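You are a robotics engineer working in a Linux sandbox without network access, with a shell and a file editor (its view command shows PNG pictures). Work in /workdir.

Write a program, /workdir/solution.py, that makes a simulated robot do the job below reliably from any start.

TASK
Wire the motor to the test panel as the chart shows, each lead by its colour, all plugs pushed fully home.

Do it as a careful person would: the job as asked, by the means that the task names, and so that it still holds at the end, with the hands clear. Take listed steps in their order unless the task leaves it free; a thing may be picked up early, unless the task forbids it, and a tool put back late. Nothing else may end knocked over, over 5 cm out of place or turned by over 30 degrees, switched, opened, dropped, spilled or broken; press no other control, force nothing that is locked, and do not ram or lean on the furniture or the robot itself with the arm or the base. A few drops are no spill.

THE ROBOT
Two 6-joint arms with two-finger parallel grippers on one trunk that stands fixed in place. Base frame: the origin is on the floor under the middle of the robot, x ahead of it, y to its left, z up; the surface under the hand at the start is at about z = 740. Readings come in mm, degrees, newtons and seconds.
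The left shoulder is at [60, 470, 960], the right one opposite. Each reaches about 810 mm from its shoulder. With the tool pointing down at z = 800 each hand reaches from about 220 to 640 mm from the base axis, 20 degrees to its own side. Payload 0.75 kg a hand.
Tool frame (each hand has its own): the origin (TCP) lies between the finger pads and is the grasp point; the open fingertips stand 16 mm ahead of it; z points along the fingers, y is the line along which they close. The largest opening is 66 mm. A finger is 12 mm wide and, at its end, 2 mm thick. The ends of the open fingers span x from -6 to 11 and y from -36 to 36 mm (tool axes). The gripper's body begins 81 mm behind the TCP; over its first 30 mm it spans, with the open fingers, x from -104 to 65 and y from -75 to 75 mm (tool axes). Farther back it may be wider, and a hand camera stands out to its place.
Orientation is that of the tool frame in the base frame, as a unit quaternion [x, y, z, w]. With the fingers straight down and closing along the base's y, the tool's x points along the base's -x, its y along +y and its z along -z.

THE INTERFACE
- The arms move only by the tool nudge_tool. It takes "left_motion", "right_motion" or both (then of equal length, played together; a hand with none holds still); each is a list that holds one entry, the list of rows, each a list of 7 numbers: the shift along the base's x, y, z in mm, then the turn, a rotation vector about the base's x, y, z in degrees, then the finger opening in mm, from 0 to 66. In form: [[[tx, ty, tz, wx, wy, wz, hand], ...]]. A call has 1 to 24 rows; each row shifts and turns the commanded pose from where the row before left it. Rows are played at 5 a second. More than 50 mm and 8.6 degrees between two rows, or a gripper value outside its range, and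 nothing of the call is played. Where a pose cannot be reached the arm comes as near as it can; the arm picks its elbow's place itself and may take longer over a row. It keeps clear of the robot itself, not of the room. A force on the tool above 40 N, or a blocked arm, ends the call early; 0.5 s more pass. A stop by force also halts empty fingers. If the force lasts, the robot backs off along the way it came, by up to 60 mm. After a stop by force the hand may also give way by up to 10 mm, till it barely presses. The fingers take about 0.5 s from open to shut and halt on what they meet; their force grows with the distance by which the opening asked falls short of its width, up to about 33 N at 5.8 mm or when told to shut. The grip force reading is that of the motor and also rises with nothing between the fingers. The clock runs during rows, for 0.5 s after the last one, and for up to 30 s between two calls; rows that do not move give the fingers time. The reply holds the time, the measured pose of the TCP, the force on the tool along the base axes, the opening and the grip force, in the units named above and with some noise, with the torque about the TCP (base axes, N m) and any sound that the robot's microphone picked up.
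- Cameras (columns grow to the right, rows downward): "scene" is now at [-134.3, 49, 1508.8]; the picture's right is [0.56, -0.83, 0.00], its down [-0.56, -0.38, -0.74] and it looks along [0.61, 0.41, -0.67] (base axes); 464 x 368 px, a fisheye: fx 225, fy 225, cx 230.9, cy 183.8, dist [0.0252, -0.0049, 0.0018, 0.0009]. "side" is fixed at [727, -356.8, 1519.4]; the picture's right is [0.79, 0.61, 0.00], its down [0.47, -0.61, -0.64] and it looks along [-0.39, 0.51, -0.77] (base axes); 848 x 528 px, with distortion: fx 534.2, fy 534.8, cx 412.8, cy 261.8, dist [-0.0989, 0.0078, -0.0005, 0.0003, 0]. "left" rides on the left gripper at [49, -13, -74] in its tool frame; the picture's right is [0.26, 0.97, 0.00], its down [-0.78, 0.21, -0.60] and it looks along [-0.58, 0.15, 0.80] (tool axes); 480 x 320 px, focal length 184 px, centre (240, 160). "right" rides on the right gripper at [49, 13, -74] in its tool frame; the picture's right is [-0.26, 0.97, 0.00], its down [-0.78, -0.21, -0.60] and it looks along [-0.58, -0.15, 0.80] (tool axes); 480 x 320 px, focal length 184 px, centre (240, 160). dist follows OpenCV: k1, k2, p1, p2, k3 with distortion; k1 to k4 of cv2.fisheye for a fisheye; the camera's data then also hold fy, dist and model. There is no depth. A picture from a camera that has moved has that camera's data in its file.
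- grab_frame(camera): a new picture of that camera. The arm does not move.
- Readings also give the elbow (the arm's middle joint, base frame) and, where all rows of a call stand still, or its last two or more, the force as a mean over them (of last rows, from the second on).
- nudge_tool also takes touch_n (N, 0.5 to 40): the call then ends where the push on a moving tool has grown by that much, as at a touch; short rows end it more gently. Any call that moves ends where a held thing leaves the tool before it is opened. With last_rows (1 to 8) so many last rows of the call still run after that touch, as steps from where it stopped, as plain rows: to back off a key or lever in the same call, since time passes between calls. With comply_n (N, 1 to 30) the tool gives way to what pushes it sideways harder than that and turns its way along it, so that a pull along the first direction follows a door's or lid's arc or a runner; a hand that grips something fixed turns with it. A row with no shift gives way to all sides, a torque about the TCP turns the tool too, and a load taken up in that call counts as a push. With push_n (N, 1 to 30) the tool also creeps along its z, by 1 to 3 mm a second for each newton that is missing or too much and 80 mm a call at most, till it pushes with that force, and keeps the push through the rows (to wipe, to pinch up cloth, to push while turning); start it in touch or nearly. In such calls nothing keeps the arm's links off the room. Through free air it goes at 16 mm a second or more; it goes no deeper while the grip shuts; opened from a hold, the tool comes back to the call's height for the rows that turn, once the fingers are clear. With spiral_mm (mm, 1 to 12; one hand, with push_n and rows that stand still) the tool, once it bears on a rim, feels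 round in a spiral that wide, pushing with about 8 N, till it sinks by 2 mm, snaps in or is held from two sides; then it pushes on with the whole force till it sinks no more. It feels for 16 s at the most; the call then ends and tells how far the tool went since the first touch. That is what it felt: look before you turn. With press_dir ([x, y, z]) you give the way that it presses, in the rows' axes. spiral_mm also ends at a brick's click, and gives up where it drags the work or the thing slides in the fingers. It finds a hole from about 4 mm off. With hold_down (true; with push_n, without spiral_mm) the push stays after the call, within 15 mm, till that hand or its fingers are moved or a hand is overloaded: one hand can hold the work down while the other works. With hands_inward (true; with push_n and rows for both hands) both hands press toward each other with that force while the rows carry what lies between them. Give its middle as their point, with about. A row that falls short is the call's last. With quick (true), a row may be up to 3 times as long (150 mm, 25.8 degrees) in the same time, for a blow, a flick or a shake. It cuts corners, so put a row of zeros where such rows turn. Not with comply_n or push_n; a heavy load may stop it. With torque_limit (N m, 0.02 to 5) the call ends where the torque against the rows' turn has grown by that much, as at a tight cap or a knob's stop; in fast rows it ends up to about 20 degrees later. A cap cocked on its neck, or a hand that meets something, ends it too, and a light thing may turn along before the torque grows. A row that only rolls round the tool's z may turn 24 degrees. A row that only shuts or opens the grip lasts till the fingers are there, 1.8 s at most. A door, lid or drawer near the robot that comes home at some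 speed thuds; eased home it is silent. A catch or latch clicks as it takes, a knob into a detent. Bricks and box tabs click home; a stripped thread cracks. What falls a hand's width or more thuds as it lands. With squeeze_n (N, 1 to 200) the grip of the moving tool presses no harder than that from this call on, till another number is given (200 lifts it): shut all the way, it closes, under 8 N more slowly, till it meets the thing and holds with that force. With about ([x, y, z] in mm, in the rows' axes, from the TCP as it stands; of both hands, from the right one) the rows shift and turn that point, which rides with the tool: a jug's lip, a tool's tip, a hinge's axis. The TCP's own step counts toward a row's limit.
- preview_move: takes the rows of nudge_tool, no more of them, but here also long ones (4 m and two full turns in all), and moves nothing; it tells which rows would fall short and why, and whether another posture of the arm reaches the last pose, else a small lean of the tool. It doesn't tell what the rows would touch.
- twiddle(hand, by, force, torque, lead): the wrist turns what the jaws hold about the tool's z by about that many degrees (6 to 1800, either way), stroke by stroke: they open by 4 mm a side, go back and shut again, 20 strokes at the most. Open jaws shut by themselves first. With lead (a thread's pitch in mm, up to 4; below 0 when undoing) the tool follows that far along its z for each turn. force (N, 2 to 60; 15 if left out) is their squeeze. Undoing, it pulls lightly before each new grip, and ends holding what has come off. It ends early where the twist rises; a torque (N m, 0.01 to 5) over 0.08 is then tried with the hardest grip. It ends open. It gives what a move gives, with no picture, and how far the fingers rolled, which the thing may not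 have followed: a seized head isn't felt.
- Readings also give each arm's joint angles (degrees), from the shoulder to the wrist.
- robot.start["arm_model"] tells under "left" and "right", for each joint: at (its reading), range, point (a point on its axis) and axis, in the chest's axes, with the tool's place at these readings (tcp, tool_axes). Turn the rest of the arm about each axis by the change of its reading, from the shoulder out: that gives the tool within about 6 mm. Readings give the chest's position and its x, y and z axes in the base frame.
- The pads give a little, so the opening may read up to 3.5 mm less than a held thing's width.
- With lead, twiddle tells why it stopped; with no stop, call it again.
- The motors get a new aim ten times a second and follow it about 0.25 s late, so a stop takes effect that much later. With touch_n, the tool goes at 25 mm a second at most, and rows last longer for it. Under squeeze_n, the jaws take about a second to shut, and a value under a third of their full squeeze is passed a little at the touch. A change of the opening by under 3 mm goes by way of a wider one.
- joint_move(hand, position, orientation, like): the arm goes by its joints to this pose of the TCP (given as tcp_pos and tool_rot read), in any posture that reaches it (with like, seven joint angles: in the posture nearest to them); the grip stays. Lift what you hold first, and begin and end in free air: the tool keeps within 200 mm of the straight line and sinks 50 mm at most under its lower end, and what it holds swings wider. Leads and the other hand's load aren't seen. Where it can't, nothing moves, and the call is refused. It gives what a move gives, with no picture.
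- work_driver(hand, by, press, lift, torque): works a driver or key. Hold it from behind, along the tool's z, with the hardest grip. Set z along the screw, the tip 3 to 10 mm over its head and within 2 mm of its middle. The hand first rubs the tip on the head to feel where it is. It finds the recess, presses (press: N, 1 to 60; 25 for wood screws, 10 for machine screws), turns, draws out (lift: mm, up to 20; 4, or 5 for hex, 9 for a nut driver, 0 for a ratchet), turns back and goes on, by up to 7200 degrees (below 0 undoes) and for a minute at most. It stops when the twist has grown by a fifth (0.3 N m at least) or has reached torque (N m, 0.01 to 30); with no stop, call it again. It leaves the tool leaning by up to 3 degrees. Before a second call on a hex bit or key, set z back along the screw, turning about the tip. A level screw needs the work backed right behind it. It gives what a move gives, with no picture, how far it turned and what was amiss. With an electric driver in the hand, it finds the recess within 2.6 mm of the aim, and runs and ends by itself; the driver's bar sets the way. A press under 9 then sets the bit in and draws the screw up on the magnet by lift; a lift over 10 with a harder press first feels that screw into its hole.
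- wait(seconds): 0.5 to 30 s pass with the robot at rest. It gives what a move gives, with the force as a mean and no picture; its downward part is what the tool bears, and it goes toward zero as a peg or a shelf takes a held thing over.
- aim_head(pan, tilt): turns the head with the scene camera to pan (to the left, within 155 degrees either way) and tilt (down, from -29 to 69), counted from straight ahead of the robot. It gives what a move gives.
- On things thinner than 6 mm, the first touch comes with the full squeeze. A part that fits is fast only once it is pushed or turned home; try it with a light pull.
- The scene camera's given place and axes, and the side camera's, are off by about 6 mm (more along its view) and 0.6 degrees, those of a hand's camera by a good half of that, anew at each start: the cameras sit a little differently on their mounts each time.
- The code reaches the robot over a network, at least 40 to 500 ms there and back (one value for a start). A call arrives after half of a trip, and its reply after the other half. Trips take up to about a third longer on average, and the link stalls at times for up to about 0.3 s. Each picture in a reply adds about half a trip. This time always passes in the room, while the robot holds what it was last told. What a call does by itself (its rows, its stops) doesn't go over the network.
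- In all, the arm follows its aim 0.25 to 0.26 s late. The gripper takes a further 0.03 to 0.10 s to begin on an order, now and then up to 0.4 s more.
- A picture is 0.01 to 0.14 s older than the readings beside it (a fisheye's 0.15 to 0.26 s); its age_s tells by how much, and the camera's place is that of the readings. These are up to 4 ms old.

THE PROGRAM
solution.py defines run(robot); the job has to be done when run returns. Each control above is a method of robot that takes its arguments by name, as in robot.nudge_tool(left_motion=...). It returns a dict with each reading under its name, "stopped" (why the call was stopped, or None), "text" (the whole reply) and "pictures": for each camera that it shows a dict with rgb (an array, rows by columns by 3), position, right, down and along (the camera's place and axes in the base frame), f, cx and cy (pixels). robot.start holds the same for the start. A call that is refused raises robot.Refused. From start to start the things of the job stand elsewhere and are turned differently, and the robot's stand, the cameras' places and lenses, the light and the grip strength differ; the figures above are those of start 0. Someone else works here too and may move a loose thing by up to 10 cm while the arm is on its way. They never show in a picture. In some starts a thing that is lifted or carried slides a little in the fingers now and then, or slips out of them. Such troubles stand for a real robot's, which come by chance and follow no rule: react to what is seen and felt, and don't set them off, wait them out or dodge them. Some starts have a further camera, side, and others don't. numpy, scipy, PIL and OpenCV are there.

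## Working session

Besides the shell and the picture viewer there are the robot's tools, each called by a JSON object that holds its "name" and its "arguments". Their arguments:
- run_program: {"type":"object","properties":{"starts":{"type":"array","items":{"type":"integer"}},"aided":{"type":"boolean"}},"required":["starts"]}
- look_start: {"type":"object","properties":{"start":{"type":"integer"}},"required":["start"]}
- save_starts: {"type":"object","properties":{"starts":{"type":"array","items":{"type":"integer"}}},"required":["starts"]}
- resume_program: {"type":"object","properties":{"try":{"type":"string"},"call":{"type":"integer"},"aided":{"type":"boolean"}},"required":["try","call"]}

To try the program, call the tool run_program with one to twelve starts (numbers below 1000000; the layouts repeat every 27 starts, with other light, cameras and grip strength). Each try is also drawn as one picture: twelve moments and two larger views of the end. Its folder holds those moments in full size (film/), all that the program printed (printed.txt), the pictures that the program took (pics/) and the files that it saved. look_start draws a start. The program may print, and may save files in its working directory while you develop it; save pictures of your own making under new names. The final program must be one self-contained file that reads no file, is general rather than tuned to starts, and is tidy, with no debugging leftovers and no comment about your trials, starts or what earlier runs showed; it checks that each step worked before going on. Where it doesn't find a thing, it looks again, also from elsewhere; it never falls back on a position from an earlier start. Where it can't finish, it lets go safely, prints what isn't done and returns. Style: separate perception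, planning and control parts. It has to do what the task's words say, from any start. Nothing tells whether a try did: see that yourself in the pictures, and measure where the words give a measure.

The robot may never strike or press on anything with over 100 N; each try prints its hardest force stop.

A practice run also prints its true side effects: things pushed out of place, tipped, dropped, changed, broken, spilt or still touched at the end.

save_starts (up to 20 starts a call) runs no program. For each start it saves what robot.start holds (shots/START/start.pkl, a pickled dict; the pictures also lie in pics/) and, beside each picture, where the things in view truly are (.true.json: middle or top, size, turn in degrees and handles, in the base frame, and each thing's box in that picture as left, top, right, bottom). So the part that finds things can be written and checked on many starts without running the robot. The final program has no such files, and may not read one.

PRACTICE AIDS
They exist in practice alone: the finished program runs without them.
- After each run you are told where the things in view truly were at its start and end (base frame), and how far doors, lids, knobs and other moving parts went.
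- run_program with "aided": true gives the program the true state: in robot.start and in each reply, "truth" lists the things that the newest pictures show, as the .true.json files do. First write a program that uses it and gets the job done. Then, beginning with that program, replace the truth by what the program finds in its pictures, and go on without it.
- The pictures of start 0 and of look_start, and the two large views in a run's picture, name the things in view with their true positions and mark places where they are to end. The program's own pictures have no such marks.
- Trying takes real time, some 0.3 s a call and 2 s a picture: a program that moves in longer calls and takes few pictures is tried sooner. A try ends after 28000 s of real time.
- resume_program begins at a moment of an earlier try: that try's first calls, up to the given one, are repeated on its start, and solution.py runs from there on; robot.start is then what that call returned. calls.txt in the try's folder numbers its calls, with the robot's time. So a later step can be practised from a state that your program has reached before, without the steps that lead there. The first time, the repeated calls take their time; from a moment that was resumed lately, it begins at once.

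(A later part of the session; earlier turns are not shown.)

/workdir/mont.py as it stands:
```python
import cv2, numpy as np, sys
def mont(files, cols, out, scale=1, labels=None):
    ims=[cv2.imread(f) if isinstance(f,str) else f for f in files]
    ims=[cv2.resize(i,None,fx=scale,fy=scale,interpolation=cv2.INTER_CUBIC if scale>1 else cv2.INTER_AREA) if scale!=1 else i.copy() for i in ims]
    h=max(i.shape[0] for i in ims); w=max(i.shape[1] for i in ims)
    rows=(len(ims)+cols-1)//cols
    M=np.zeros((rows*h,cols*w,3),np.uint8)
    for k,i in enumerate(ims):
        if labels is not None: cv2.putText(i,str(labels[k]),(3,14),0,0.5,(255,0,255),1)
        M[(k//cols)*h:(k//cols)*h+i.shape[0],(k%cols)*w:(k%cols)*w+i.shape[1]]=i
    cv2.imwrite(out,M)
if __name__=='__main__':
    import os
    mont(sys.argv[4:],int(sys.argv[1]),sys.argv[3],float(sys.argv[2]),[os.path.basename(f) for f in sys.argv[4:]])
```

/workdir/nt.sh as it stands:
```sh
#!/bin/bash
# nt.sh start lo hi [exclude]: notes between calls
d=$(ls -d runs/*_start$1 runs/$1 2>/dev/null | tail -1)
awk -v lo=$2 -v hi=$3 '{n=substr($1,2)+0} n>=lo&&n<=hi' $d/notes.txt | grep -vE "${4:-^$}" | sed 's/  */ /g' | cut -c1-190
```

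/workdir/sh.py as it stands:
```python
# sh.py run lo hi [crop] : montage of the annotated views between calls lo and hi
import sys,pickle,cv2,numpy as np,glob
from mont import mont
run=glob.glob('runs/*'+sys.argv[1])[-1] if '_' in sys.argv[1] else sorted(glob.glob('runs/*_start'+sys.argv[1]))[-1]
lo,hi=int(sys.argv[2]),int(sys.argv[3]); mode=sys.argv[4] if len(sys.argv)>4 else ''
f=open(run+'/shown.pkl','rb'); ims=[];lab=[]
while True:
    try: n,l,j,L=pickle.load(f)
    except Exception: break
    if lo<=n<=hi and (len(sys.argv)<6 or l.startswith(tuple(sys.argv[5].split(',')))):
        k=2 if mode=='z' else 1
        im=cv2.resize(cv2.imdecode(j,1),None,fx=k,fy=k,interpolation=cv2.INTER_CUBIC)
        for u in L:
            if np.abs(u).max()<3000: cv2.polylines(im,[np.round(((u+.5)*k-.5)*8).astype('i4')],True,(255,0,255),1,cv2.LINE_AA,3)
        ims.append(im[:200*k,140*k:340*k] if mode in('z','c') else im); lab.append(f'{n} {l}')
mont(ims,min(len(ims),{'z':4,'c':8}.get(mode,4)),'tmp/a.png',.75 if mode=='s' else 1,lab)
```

{"name": "run_program", "arguments": {"starts": [0,1,2,3,4,5,6,7], "aided": true}}

```text
start 0: the program ran to its end; ended at 824 s after 464 calls; force stops 0; side effects: none; picture: runs/014_start0/film.png
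truly, at the start (base frame, mm): red test lead middle [364.0, 362.0, 743.0]; red plug middle [401.0, 448.0, 746.0], turned 142.0 degrees; red plug middle [436.0, 421.0, 746.0], turned -32.0 degrees; yellow test lead middle [261.0, 289.0, 742.0]; yellow plug middle [269.0, 426.0, 746.0], turned 167.0 degrees; yellow plug middle [312.0, 417.0, 746.0], turned -12.0 degrees; blue test lead middle [400.0, 63.0, 743.0]; blue plug middle [420.0, 184.0, 746.0], turned -19.0 degrees; blue plug middle [461.0, 169.0, 746.0], turned -22.0 degrees; green test lead middle [422.0, -7.0, 744.0]; green plug middle [391.0, -81.0, 746.0], turned -34.0 degrees; green plug middle [432.0, -93.0, 746.0], turned -6.0 degrees; black test lead middle [250.0, 5.0, 742.0]; black plug middle [282.0, -123.0, 746.0], turned -156.0 degrees; black plug middle [323.0, -105.0, 746.0], turned -156.0 degrees; rewound motor middle [537.0, -132.0, 785.0], turned -96.0 degrees
truly, at the end (base frame, mm): red test lead middle [526.0, 341.0, 874.0]; red plug middle [510.0, 275.0, 795.0], turned 45.0 degrees; red plug middle [510.0, 405.0, 795.0], turned -35.0 degrees; yellow test lead middle [498.0, 262.0, 821.0]; yellow plug middle [510.0, 100.0, 797.0], turned 0.0 degrees; yellow plug middle [510.0, 455.0, 795.0], turned -154.0 degrees; blue test lead middle [482.0, -65.0, 810.0]; blue plug middle [510.0, 50.0, 796.0], turned 95.0 degrees; blue plug middle [485.0, -196.0, 795.0], turned 23.0 degrees; green test lead middle [523.0, -134.0, 850.0]; green plug middle [490.0, -152.0, 795.0], turned 162.0 degrees; green plug middle [495.0, -102.0, 796.0], turned 156.0 degrees; black test lead middle [494.0, 83.0, 813.0]; black plug middle [500.0, -59.0, 795.0], turned -179.0 degrees; black plug middle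 [510.0, 225.0, 796.0], turned -135.0 degrees; green work sock middle [453.0, -451.0, 743.0], its own corners (two of the hem, then the upper outer ends) [[269.0, -398.0, 746.0], [450.0, -540.0, 742.0], [655.0, -447.0, 744.0], [619.0, -376.0, 747.0]], the middle of its top edge [426.0, -436.0, 743.0], 100% lying open
free: [] {'LAMP IN'}
['FAILED red@89', 'FAILED black@256', 'PRESS yellow@328', 'FAILED blue@410', 'PRESS yellow@447', 'PRESS yellow@458'] wall 1125 cpu 165

start 1: the program ran to its end; ended at 869 s after 419 calls; force stops 0; side effects: none; picture: runs/014_start1/film.png
truly, at the start (base frame, mm): red test lead middle [411.0, 344.0, 743.0]; red plug middle [370.0, 421.0, 746.0], turned -157.0 degrees; red plug middle [410.0, 439.0, 746.0], turned 25.0 degrees; yellow test lead middle [286.0, 271.0, 742.0]; yellow plug middle [233.0, 397.0, 746.0], turned -170.0 degrees; yellow plug middle [275.0, 408.0, 746.0], turned 16.0 degrees; blue test lead middle [292.0, 35.0, 744.0]; blue plug middle [331.0, 146.0, 748.0], turned -102.0 degrees; blue plug middle [367.0, 135.0, 746.0], turned -104.0 degrees; green test lead middle [324.0, -101.0, 743.0]; green plug middle [314.0, -184.0, 746.0], turned 13.0 degrees; green plug middle [357.0, -175.0, 746.0], turned -169.0 degrees; black test lead middle [308.0, 42.0, 742.0]; black plug middle [250.0, -76.0, 746.0], turned -23.0 degrees; black plug middle [291.0, -90.0, 746.0], turned 162.0 degrees; rewound motor middle [536.0, -127.0, 785.0], turned -89.0 degrees
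truly, at the end (base frame, mm): red test lead middle [490.0, 331.0, 867.0]; red plug middle [460.0, 275.0, 796.0], turned 4.0 degrees; red plug middle [460.0, 405.0, 796.0], turned -2.0 degrees; yellow test lead middle [449.0, 262.0, 826.0]; yellow plug middle [460.0, 100.0, 796.0], turned -8.0 degrees; yellow plug middle [460.0, 455.0, 795.0], turned -176.0 degrees; blue test lead middle [406.0, 51.0, 779.0]; blue plug middle [460.0, 50.0, 795.0], turned -19.0 degrees; blue plug middle [428.0, 149.0, 748.0], turned -20.0 degrees; green test lead middle [515.0, -129.0, 867.0]; green plug middle [491.0, -103.0, 795.0], turned -161.0 degrees; green plug middle [492.0, -153.0, 795.0], turned -156.0 degrees; black test lead middle [453.0, 78.0, 814.0]; black plug middle [460.0, 225.0, 795.0], turned 119.0 degrees; black plug middle [490.0, -59.0, 796.0], turned 177.0 degrees; green work sock middle [403.0, -451.0, 743.0], its own corners (two of the hem, then the upper outer ends) [[219.0, -398.0, 746.0], [400.0, -540.0, 742.0], [605.0, -447.0, 744.0], [569.0, -376.0, 747.0]], the middle of its top edge [376.0, -436.0, 743.0], 100% lying open
free: ['FIELD IN'] set()
['MISSED blue@307', 'MISSED blue@322', 'MISSED blue@331', 'MISSED blue@342', 'MISSED blue@350', 'MISSED blue@373', 'MISSED blue@382', 'MISSED blue@390', 'MISSED blue@397', 'MISSED blue@405'] wall 1086 cpu 204

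start 2: the program ran to its end; ended at 856 s after 469 calls; force stops 0; side effects: none; picture: runs/014_start2/film.png
truly, at the start (base frame, mm): red test lead middle [410.0, 206.0, 743.0]; red plug middle [375.0, 290.0, 746.0], turned -167.0 degrees; red plug middle [418.0, 301.0, 746.0], turned 16.0 degrees; yellow test lead middle [277.0, 280.0, 742.0]; yellow plug middle [209.0, 399.0, 746.0], turned -161.0 degrees; yellow plug middle [250.0, 415.0, 746.0], turned 21.0 degrees; blue test lead middle [345.0, -48.0, 742.0]; blue plug middle [246.0, 30.0, 746.0], turned -153.0 degrees; blue plug middle [286.0, 50.0, 746.0], turned 37.0 degrees; green test lead middle [301.0, -84.0, 745.0]; green plug middle [326.0, -162.0, 746.0], turned -123.0 degrees; green plug middle [362.0, -140.0, 746.0], turned -143.0 degrees; black test lead middle [313.0, -157.0, 742.0]; black plug middle [270.0, -282.0, 746.0], turned 170.0 degrees; black plug middle [314.0, -289.0, 746.0], turned -2.0 degrees; rewound motor middle [500.0, -179.0, 785.0], turned -100.0 degrees
truly, at the end (base frame, mm): red test lead middle [439.0, 275.0, 814.0]; red plug middle [460.0, 355.0, 795.0], turned -15.0 degrees; red plug middle [460.0, 225.0, 795.0], turned -41.0 degrees; yellow test lead middle [482.0, 213.0, 825.0]; yellow plug middle [460.0, 50.0, 798.0], turned -9.0 degrees; yellow plug middle [460.0, 405.0, 795.0], turned -172.0 degrees; blue test lead middle [488.0, -131.0, 839.0]; blue plug middle [460.0, 0.0, 795.0], turned -8.0 degrees; blue plug middle [443.0, -239.0, 795.0], turned 56.0 degrees; green test lead middle [491.0, -180.0, 838.0]; green plug middle [460.0, -147.0, 795.0], turned 174.0 degrees; green plug middle [451.0, -196.0, 796.0], turned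 -122.0 degrees; black test lead middle [515.0, 17.0, 826.0]; black plug middle [468.0, -104.0, 795.0], turned 160.0 degrees; black plug middle [460.0, 175.0, 795.0], turned 43.0 degrees; green work sock middle [403.0, -501.0, 743.0], its own corners (two of the hem, then the upper outer ends) [[219.0, -448.0, 746.0], [400.0, -590.0, 742.0], [605.0, -497.0, 744.0], [569.0, -426.0, 747.0]], the middle of its top edge [376.0, -486.0, 743.0], 100% lying open
free: [] {'LAMP IN'}
['PRESS yellow@264', 'FAILED black@288', 'FAILED blue@378', 'FAILED blue@414', 'PRESS yellow@452', 'PRESS yellow@463'] wall 1126 cpu 153

start 3: the program ran to its end; ended at 686 s after 382 calls; force stops 0; side effects: test black lead b is still touched; picture: runs/014_start3/film.png
truly, at the start (base frame, mm): red test lead middle [494.0, 240.0, 743.0]; red plug middle [459.0, 327.0, 746.0], turned -173.0 degrees; red plug middle [503.0, 333.0, 746.0], turned 13.0 degrees; yellow test lead middle [311.0, 111.0, 728.0]; yellow plug middle [356.0, 238.0, 746.0], turned -33.0 degrees; yellow plug middle [393.0, 214.0, 746.0], turned -33.0 degrees; blue test lead middle [428.0, -38.0, 743.0]; blue plug middle [457.0, 85.0, 746.0], turned -28.0 degrees; blue plug middle [494.0, 59.0, 746.0], turned -17.0 degrees; green test lead middle [468.0, -266.0, 743.0]; green plug middle [471.0, -349.0, 746.0], turned 19.0 degrees; green plug middle [513.0, -336.0, 746.0], turned -163.0 degrees; black test lead middle [395.0, -92.0, 743.0]; black plug middle [385.0, -224.0, 746.0], turned -165.0 degrees; black plug middle [431.0, -218.0, 746.0], turned 176.0 degrees; rewound motor middle [651.0, -297.0, 785.0], turned -109.0 degrees
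truly, at the end (base frame, mm): red test lead middle [631.0, 191.0, 859.0]; red plug middle [610.0, 255.0, 796.0], turned 4.0 degrees; red plug middle [610.0, 125.0, 795.0], turned -37.0 degrees; yellow test lead middle [525.0, 53.0, 790.0]; yellow plug middle [610.0, -50.0, 795.0], turned -157.0 degrees; yellow plug middle [365.0, 183.0, 746.0], turned -126.0 degrees; blue test lead middle [577.0, -106.0, 773.0]; blue plug middle [610.0, -100.0, 795.0], turned 40.0 degrees; blue plug middle [547.0, 24.0, 746.0], turned -163.0 degrees; green test lead middle [613.0, -277.0, 875.0]; green plug middle [617.0, -259.0, 795.0], turned 101.0 degrees; green plug middle [600.0, -306.0, 796.0], turned 180.0 degrees; black test lead middle [583.0, -163.0, 796.0]; black plug middle [631.0, -217.0, 795.0], turned 100.0 degrees; black plug middle [485.0, -270.0, 771.0], turned 139.0 degrees; rewound motor middle [651.0, -297.0, 785.0], turned -109.0 degrees
 cost + min((np.mean([min(6, grasp_strain(bench, make_grasp(bench, other, plug, (50, 0, skew), (13, 13))))
                  ~~~^^^^^^^^^^^^^^^^^^^^^^^^^^^^^^^^^^^^^^^^^^^^^^^^^^^^^^^^^^^^^^^^^^^^^^^^^^^^^^^^^^^^^^^^^^^^^^^
                                for skew in (-15, 0, 15)]) for other in inserters), default=0)
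                                ^^^^^^^^^^^^^^^^^^^^^^^^^^^^^^^^^^^^^^^^^^^^^^^^^^^^^^^^^^^^^^
  File "solution.py", line 1225, in <genexpr>
    return cost + min((np.mean([min(6, grasp_strain(bench, make_grasp(bench, other, plug, (50, 0, skew), (13, 13))))
                                       ~~~~~~~~~~~~^^^^^^^^^^^^^^^^^^^^^^^^^^^^^^^^^^^^^^^^^^^^^^^^^^^^^^^^^^^^^^^^
  File "solution.py", line 1133, in grasp_strain
    cost = strain(bench, grasp.hand, grasp.tool, grasp.opening)
                         ^^^^^^^^^^
AttributeError: 'NoneType' object has no attribute 'hand'

['FAILED blue@229', 'FAILED yellow@334'] wall 862 cpu 72

start 4: the program ran to its end; ended at 711 s after 419 calls; force stops 0; side effects: none; picture: runs/014_start4/film.png
truly, at the start (base frame, mm): red test lead middle [412.0, 193.0, 743.0]; red plug middle [409.0, 286.0, 746.0], turned 167.0 degrees; red plug middle [452.0, 277.0, 746.0], turned -9.0 degrees; yellow test lead middle [300.0, 77.0, 742.0]; yellow plug middle [339.0, 209.0, 746.0], turned -26.0 degrees; yellow plug middle [379.0, 189.0, 746.0], turned -26.0 degrees; blue test lead middle [409.0, -70.0, 744.0]; blue plug middle [431.0, 51.0, 746.0], turned 159.0 degrees; blue plug middle [472.0, 35.0, 746.0], turned 164.0 degrees; green test lead middle [484.0, -168.0, 743.0]; green plug middle [447.0, -242.0, 746.0], turned -10.0 degrees; green plug middle [490.0, -250.0, 746.0], turned 169.0 degrees; black test lead middle [406.0, -127.0, 742.0]; black plug middle [327.0, -233.0, 746.0], turned 151.0 degrees; black plug middle [366.0, -253.0, 746.0], turned 140.0 degrees; rewound motor middle [598.0, -248.0, 785.0], turned -84.0 degrees
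truly, at the end (base frame, mm): red test lead middle [577.0, 186.0, 869.0]; red plug middle [560.0, 255.0, 796.0], turned -3.0 degrees; yellow test lead middle [553.0, 112.0, 826.0]; yellow plug middle [560.0, -50.0, 795.0], turned -39.0 degrees; yellow plug middle [560.0, 305.0, 796.0], turned -162.0 degrees; blue test lead middle [542.0, -233.0, 810.0]; blue plug middle [560.0, -100.0, 795.0], turned -25.0 degrees; blue plug middle [560.0, -321.0, 795.0], turned 64.0 degrees; green test lead middle [585.0, -251.0, 847.0]; green plug middle [556.0, -277.0, 796.0], turned 164.0 degrees; green plug middle [551.0, -228.0, 795.0], turned -161.0 degrees; black test lead middle [548.0, -54.0, 814.0]; black plug middle [546.0, -184.0, 795.0], turned 179.0 degrees; black plug middle [560.0, 75.0, 795.0], turned -150.0 degrees; green work sock middle [503.0, -601.0, 743.0], its own corners (two of the hem, then the upper outer ends) [[319.0, -548.0, 746.0], [500.0, -690.0, 742.0], [705.0, -597.0, 744.0], [669.0, -526.0, 747.0]], the middle of its top edge [476.0, -587.0, 743.0], 100% lying open; green work sock middle [502.0, -746.0, 743.0], its own corners (two of the hem, then the upper outer ends) [[320.0, -687.0, 746.0], [496.0, -835.0, 742.0], [704.0, -749.0, 744.0], [670.0, -677.0, 747.0]], the middle of its top edge [476.0, -731.0, 743.0], 100% lying open
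free: [] set()
['FAILED blue@337', 'FAILED blue@368'] wall 944 cpu 63

start 5: the program ran to its end; ended at 994 s after 585 calls; force stops 0; side effects: none; picture: runs/014_start5/film.png
truly, at the start (base frame, mm): red test lead middle [407.0, 271.0, 743.0]; red plug middle [378.0, 359.0, 746.0], turned 7.0 degrees; red plug middle [422.0, 363.0, 746.0], turned 6.0 degrees; yellow test lead middle [326.0, 195.0, 742.0]; yellow plug middle [226.0, 289.0, 746.0], turned -143.0 degrees; yellow plug middle [261.0, 316.0, 746.0], turned 38.0 degrees; blue test lead middle [270.0, -132.0, 742.0]; blue plug middle [269.0, -10.0, 746.0], turned 170.0 degrees; blue plug middle [313.0, -18.0, 746.0], turned 167.0 degrees; green test lead middle [344.0, -250.0, 743.0]; green plug middle [349.0, -333.0, 746.0], turned 20.0 degrees; green plug middle [391.0, -318.0, 746.0], turned -161.0 degrees; black test lead middle [218.0, -20.0, 742.0]; black plug middle [210.0, -152.0, 746.0], turned -175.0 degrees; black plug middle [253.0, -147.0, 746.0], turned -151.0 degrees; rewound motor middle [519.0, -201.0, 785.0], turned -91.0 degrees
truly, at the end (base frame, mm): red test lead middle [470.0, 238.0, 880.0]; red plug middle [460.0, 175.0, 796.0], turned 18.0 degrees; red plug middle [460.0, 305.0, 795.0], turned -17.0 degrees; yellow test lead middle [459.0, 172.0, 824.0]; yellow plug middle [460.0, 0.0, 796.0], turned -12.0 degrees; yellow plug middle [460.0, 355.0, 795.0], turned 178.0 degrees; blue test lead middle [455.0, -199.0, 816.0]; blue plug middle [460.0, -50.0, 796.0], turned -23.0 degrees; blue plug middle [473.0, -269.0, 798.0], turned 88.0 degrees; green test lead middle [479.0, -196.0, 874.0]; green plug middle [474.0, -175.0, 795.0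], turned 160.0 degrees; green plug middle [473.0, -225.0, 795.0], turned -172.0 degrees; black test lead middle [472.0, 5.0, 829.0]; black plug middle [475.0, -131.0, 795.0], turned 160.0 degrees; black plug middle [460.0, 125.0, 795.0], turned -120.0 degrees; green work sock middle [403.0, -551.0, 743.0], its own corners (two of the hem, then the upper outer ends) [[219.0, -498.0, 746.0], [400.0, -640.0, 742.0], [605.0, -547.0, 744.0], [569.0, -476.0, 747.0]], the middle of its top edge [377.0, -536.0, 743.0], 100% lying open
free: [] {'FIELD IN'}
['FAILED blue@216', 'FAILED blue@426', 'FAILED blue@455', 'FAILED blue@487', 'FAILED blue@518', 'PRESS blue@560', 'PRESS blue@572', 'PRESS blue@583'] wall 1390 cpu 179

start 6: the program ran to its end; ended at 1217 s after 685 calls; force stops 0; side effects: none; picture: runs/014_start6/film.png
truly, at the start (base frame, mm): red test lead middle [426.0, 290.0, 743.0]; red plug middle [422.0, 383.0, 746.0], turned 167.0 degrees; red plug middle [466.0, 375.0, 746.0], turned -2.0 degrees; yellow test lead middle [386.0, 332.0, 742.0]; yellow plug middle [364.0, 451.0, 746.0], turned -154.0 degrees; yellow plug middle [403.0, 470.0, 746.0], turned 27.0 degrees; blue test lead middle [319.0, 0.0, 742.0]; blue plug middle [345.0, 119.0, 746.0], turned 157.0 degrees; blue plug middle [386.0, 103.0, 746.0], turned 154.0 degrees; green test lead middle [472.0, -76.0, 743.0]; green plug middle [429.0, -147.0, 746.0], turned -16.0 degrees; green plug middle [471.0, -159.0, 746.0], turned 163.0 degrees; black test lead middle [422.0, 66.0, 742.0]; black plug middle [372.0, -56.0, 746.0], turned 167.0 degrees; black plug middle [415.0, -66.0, 746.0], turned -12.0 degrees; rewound motor middle [620.0, -115.0, 785.0], turned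 -76.0 degrees
truly, at the end (base frame, mm): red test lead middle [557.0, 321.0, 816.0]; red plug middle [560.0, 275.0, 795.0], turned -8.0 degrees; red plug middle [560.0, 405.0, 796.0], turned -156.0 degrees; yellow test lead middle [561.0, 267.0, 824.0]; yellow plug middle [560.0, 100.0, 799.0], turned -22.0 degrees; yellow plug middle [560.0, 455.0, 796.0], turned -46.0 degrees; blue test lead middle [593.0, -94.0, 838.0]; blue plug middle [560.0, 50.0, 795.0], turned -17.0 degrees; blue plug middle [592.0, -193.0, 795.0], turned -129.0 degrees; green test lead middle [609.0, -112.0, 838.0]; green plug middle [570.0, -102.0, 795.0], turned -137.0 degrees; green plug middle [582.0, -150.0, 795.0], turned -92.0 degrees; black test lead middle [588.0, 64.0, 827.0]; black plug middle [560.0, -59.0, 795.0], turned 152.0 degrees; black plug middle [560.0, 225.0, 795.0], turned -109.0 degrees; green work sock middle [503.0, -451.0, 743.0], its own corners (two of the hem, then the upper outer ends) [[319.0, -398.0, 746.0], [500.0, -540.0, 742.0], [705.0, -447.0, 744.0], [669.0, -376.0, 747.0]], the middle of its top edge [476.0, -437.0, 743.0], 100% lying open
free: [] {'LAMP IN'}
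['FAILED black@235', 'FAILED black@258', 'FAILED black@285', 'FAILED black@313', 'FAILED black@336', 'PRESS yellow@375', 'FAILED blue@468', 'FAILED blue@498', 'FAILED blue@529', 'FAILED blue@559', 'PRESS yellow@599', 'FAILED black@638', 'PRESS yellow@679'] wall 1691 cpu 206

start 7: the program ran to its end; ended at 540 s after 358 calls; force stops 0; side effects: none; picture: runs/014_start7/film.png
truly, at the start (base frame, mm): red test lead middle [373.0, 262.0, 743.0]; red plug middle [401.0, 351.0, 746.0], turned 147.0 degrees; red plug middle [439.0, 328.0, 746.0], turned -26.0 degrees; yellow test lead middle [263.0, 207.0, 742.0]; yellow plug middle [249.0, 343.0, 746.0], turned 175.0 degrees; yellow plug middle [293.0, 340.0, 746.0], turned -3.0 degrees; blue test lead middle [363.0, -104.0, 742.0]; blue plug middle [296.0, -2.0, 746.0], turned -157.0 degrees; blue plug middle [336.0, 15.0, 746.0], turned 24.0 degrees; green test lead middle [426.0, -101.0, 744.0]; green plug middle [380.0, -170.0, 746.0], turned -42.0 degrees; green plug middle [422.0, -184.0, 746.0], turned -18.0 degrees; black test lead middle [346.0, -201.0, 742.0]; black plug middle [338.0, -315.0, 746.0], turned 160.0 degrees; black plug middle [379.0, -330.0, 746.0], turned 143.0 degrees; rewound motor middle [569.0, -202.0, 785.0], turned -86.0 degrees
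truly, at the end (base frame, mm): red test lead middle [537.0, 238.0, 871.0]; red plug middle [510.0, 175.0, 795.0], turned 23.0 degrees; red plug middle [510.0, 305.0, 795.0], turned 6.0 degrees; yellow test lead middle [502.0, 159.0, 837.0]; yellow plug middle [510.0, 0.0, 796.0], turned -10.0 degrees; yellow plug middle [510.0, 355.0, 795.0], turned -179.0 degrees; blue test lead middle [546.0, -164.0, 852.0]; blue plug middle [510.0, -50.0, 795.0], turned -8.0 degrees; blue plug middle [529.0, -274.0, 795.0], turned -114.0 degrees; green test lead middle [560.0, -207.0, 837.0]; green plug middle [522.0, -180.0, 795.0], turned -173.0 degrees; green plug middle [526.0, -230.0, 795.0], turned -113.0 degrees; black test lead middle [517.0, 0.0, 831.0]; black plug middle [519.0, -136.0, 795.0], turned -169.0 degrees; black plug middle [510.0, 125.0, 796.0], turned -129.0 degrees; green work sock middle [453.0, -551.0, 743.0], its own corners (two of the hem, then the upper outer ends) [[269.0, -498.0, 746.0], [450.0, -640.0, 742.0], [655.0, -547.0, 744.0], [619.0, -476.0, 747.0]], the middle of its top edge [426.0, -536.0, 743.0], 100% lying open
free: [] set()
[] wall 678 cpu 54
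```

```bash
cd /workdir && mkdir -p bak/s014 && cp src/* bak/s014/; grep -c RIM runs/014*/notes.txt | tr '\n' ' '; ./nt.sh 014_start0 303 329 'fit |arrive'; ./nt.sh 014_start0 444 464 'fit |arrive|feel'; ./nt.sh 014_start6 358 376 'fit |arrive'
```

```text
runs/014_start0/notes.txt:2 runs/014_start1/notes.txt:0 runs/014_start2/notes.txt:4 runs/014_start3/notes.txt:12 runs/014_start4/notes.txt:2 runs/014_start5/notes.txt:11 runs/014_start6/notes.txt:5 runs/014_start7/notes.txt:1 [303 512s] shut 10.7 F [-2.1 0.9 0.4] middle [ 0.8 2.1 13.9]
[305 514s] hold w 10.7 tip [24.3 1.8 37.3] slant 49.3->47.6 along 0.0 across 2.4 sc 0.71 true [273. 427. 781.] tilt 90 err [-8.3 1.4 2.2]
[305 514s] insert LAMP IN -189.28767083641495
[308 521s] hold w 10.7 tip [24.4 1.9 38.8] slant 47.6->50.9 along 1.2 across 1.1 sc 0.56 true [510. 102. 815.] tilt 1 err [-2.4 3.3 -2.2]
[308 521s] miss [-0.1 -2. 0.9] tilt 4.0
[310 524s] hold w 10.7 tip [24.1 2. 39.2] slant 50.9->50.0 along 0.1 across 0.5 sc 0.60 true [508. 100. 823.] tilt 3 err [-2.1 4. -1.9]
[310 524s] miss [-1. -0.3 9.1] tilt 0.9
[311 525s] move [ 0. 0. -4. 0.] at [1. 0.6 2.9] F [ 6.7 -3.9 2.4] true [506. 100. 817.] 2
[312 527s] move [-0.4 -0.2 3. 0. ] at [-0.6 0.7 -2.4] F [ 0.5 -2. 3. ] true [508. 99. 812.] 2
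[313 528s] move [-0.4 -0.2 6. 1. ] at [-1. -0.5 -6.3] F [-0.9 -0.5 3.8] true [509. 100. 808.] 3
[314 529s] move [-0.4 -0.2 10. 2. ] at [-0.3 -1. -8.7] F [-0.2 -1. 4.8] true [508. 101. 806.] 4
[315 530s] move [ 0.1 0.4 11.2 5.7] at [ 0.1 -1. -12.3] F [-1.4 0.4 6.3] true [508. 101. 802.] 6
[316 531s] move [ 0.1 0.8 14.8 7.2] at [ -1. -1.2 -13. ] F [ 1.7 -4. 11. ] true [509. 101. 802.] 4
[317 532s] move [ 0.5 1.3 15.5 11.9] at [ -1.1 -0.9 -14.5] F [-5.6 1.1 13.5] true [509. 101. 800.] 4
[318 534s] move [ 0.9 1.7 17. 14.4] at [ -1. -1.1 -15.2] F [-6.8 1.3 15.9] true [509. 101. 800.] 4
[319 534s] move [ 1.3 2.1 17.7 16.8] at [ -0.5 -1.5 -15.6] F [-4.5 -1.5 20. ] true [508. 101. 800.] 5
[320 536s] move [ 1.6 2.7 18.1 20.9] at [ -0.3 -1.1 -16.1] F [-8.2 0.8 20.8] true [508. 101. 799.] 5
[321 537s] move [ 1.7 1.5 18.6 21.7] at [ -0.2 -1.4 -16.5] F [-12.5 4.4 23.4] true [508. 101. 799.] 6
[322 538s] move [ 1.7 4.5 19. 22. ] at [ 0.5 -1.5 -16.9] F [-4.1 -3.2 23. ] true [508. 101. 799.] 6
[323 539s] move [ 0. 3. 19.4 22. ] at [ -0.2 -0.9 -17.1] F [-2.3 -2.1 23.8] true [508. 101. 799.] 5
[324 540s] move [ 3.1 3. 19.6 22. ] at [ 0.3 -1.3 -19.1] F [-18.3 7.6 20.1] true [508. 101. 797.] 5
[327 543s] PUSHED left yellow LAMP IN False
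[328 543s] standing LAMP IN rise 2.1 tilt 3 sc 0.76 true [510. 100. 797.] 0
[328 543s] PRESS yellow LAMP IN
[328 543s] HOME yellow LAMP IN
[444 749s] standing SUPPLY LIVE rise -1.9 tilt 5 sc 0.75 true [510. 275. 795.] 0
[444 749s] standing SUPPLY NEUTRAL rise -1.9 tilt 6 sc 0.67 true [510. 225. 796.] 0
[446 752s] standing LAMP IN rise -1.0 tilt 2 sc 0.57 true [510. 100. 797.] 0
[447 752s] standing LAMP IN rise -2.0 tilt 4 sc 0.61 true [510. 100. 797.] 0
[447 752s] PRESS yellow LAMP IN
[447 752s] standing LAMP OUT rise -0.6 tilt 3 sc 0.53 true [510. 50. 796.] 0
[449 776s] standing ROTOR OUT rise -1.9 tilt 7 sc 0.76 true [500. -59. 795.] 0
[449 776s] standing ROTOR IN rise 0.7 tilt 0 sc 0.71 true [ 495. -102. 796.] 0
[451 779s] standing FIELD OUT rise -1.7 tilt 10 sc 0.44 true [ 490. -152. 795.] 0
[451 779s] standing FIELD IN rise -1.7 tilt 9 sc 0.39 true [ 485. -196. 795.] 1
[453 783s] standing AMMETER OUT rise 0.9 tilt 1 sc 0.74 true [510. 455. 795.] 1
[453 783s] standing AMMETER IN rise 1.0 tilt 0 sc 0.72 true [510. 405. 795.] 0
[455 786s] standing SUPPLY LIVE rise -1.9 tilt 7 sc 0.74 true [510. 275. 795.] 0
[455 786s] standing SUPPLY NEUTRAL rise -1.7 tilt 9 sc 0.70 true [510. 225. 796.] 0
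[457 788s] standing LAMP IN rise 1.3 tilt 4 sc 0.67 true [510. 100. 797.] 0
[458 788s] standing LAMP IN rise 1.6 tilt 5 sc 0.67 true [510. 100. 797.] 0
[458 788s] PRESS yellow LAMP IN
[458 788s] standing LAMP OUT rise 1.4 tilt 0 sc 0.66 true [510. 50. 796.] 0
[460 811s] standing ROTOR OUT rise -1.9 tilt 6 sc 0.77 true [500. -59. 795.] 0
[460 811s] standing ROTOR IN rise 0.6 tilt 0 sc 0.72 true [ 495. -102. 796.] 0
[462 814s] standing FIELD OUT rise -1.9 tilt 6 sc 0.65 true [ 490. -152. 795.] 0
[462 814s] standing FIELD IN rise -1.9 tilt 6 sc 0.63 true [ 485. -196. 795.] 1
[358 584s] hold w 10.8 tip [29.6 0.4 38. ] slant 49.8->49.6 along -0.1 across -0.1 sc 0.66 true [557. 101. 824.] tilt 2 err [-1.2 3.2 -1.6]
[358 584s] miss [ 0.8 -0.8 10.4] tilt 0.3
[359 585s] move [ 0. 0. -4. 0.] at [-0.5 0.6 4. ] F [ 6.1 -4.2 3. ] true [558. 100. 818.] 2
[360 587s] move [ 0.2 -0.2 3. 0. ] at [-0. 0. -2.2] F [-2.8 2.9 3.9] true [558. 100. 812.] 2
[361 588s] move [ 0.2 -0.2 6. 1. ] at [-0. 0. -2.3] F [ 1. -1.6 5. ] true [558. 100. 812.] 2
[362 589s] move [ 0.2 -0.2 10. 2. ] at [-0.8 0. -7.2] F [ 1.9 -1.4 6.1] true [559. 100. 807.] 3
[363 590s] move [ 0.3 -0. 9.7 6.9] at [ 0.2 -0.3 -12.5] F [-3.2 1.6 6.4] true [558. 101. 802.] 4
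[364 592s] move [ 0.2 0.1 15. 7.2] at [ 0.2 -0.3 -12.7] F [-4. 1.3 9.8] true [558. 101. 802.] 5
[365 593s] move [ 0.2 0.2 15.2 10.7] at [ 0.4 -0.3 -13.1] F [ 2.3 -0.9 15. ] true [558. 100. 801.] 5
[366 594s] move [ 0. 0.4 15.6 15.8] at [ 0.3 0.1 -13.9] F [-1.6 -0.5 17.6] true [558. 100. 800.] 5
[367 596s] move [-0.1 0.3 16.4 18.5] at [ 0.1 -0.1 -14.8] F [-3.2 2.7 19. ] true [558. 100. 800.] 5
[368 597s] move [-0.1 -1.2 17.3 19.9] at [ 0.3 -0.1 -15.1] F [-7.8 5.1 19.9] true [558. 101. 799.] 5
[369 598s] move [-0.3 1.9 17.6 20.8] at [ 0.3 -0.3 -15.2] F [-3.6 -1.6 22.7] true [558. 101. 799.] 5
[370 599s] move [-1.9 0.5 17.7 22. ] at [ 0.5 -0. -15.6] F [ 0.4 -0.7 23.9] true [558. 101. 799.] 5
[371 600s] move [ 0.9 0.5 18.1 22. ] at [ 0.4 0.2 -15.7] F [-8.7 3.7 22. ] true [558. 101. 799.] 5
[374 603s] PUSHED left yellow LAMP IN False
[375 603s] standing LAMP IN rise 4.2 tilt 1 sc 0.69 true [560. 100. 799.] 0
[375 603s] PRESS yellow LAMP IN
[375 603s] HOME yellow LAMP IN
```

```bash
cd /workdir && python3 sh.py 014_start0 300 329 '' 
```

```text
(no output)
```

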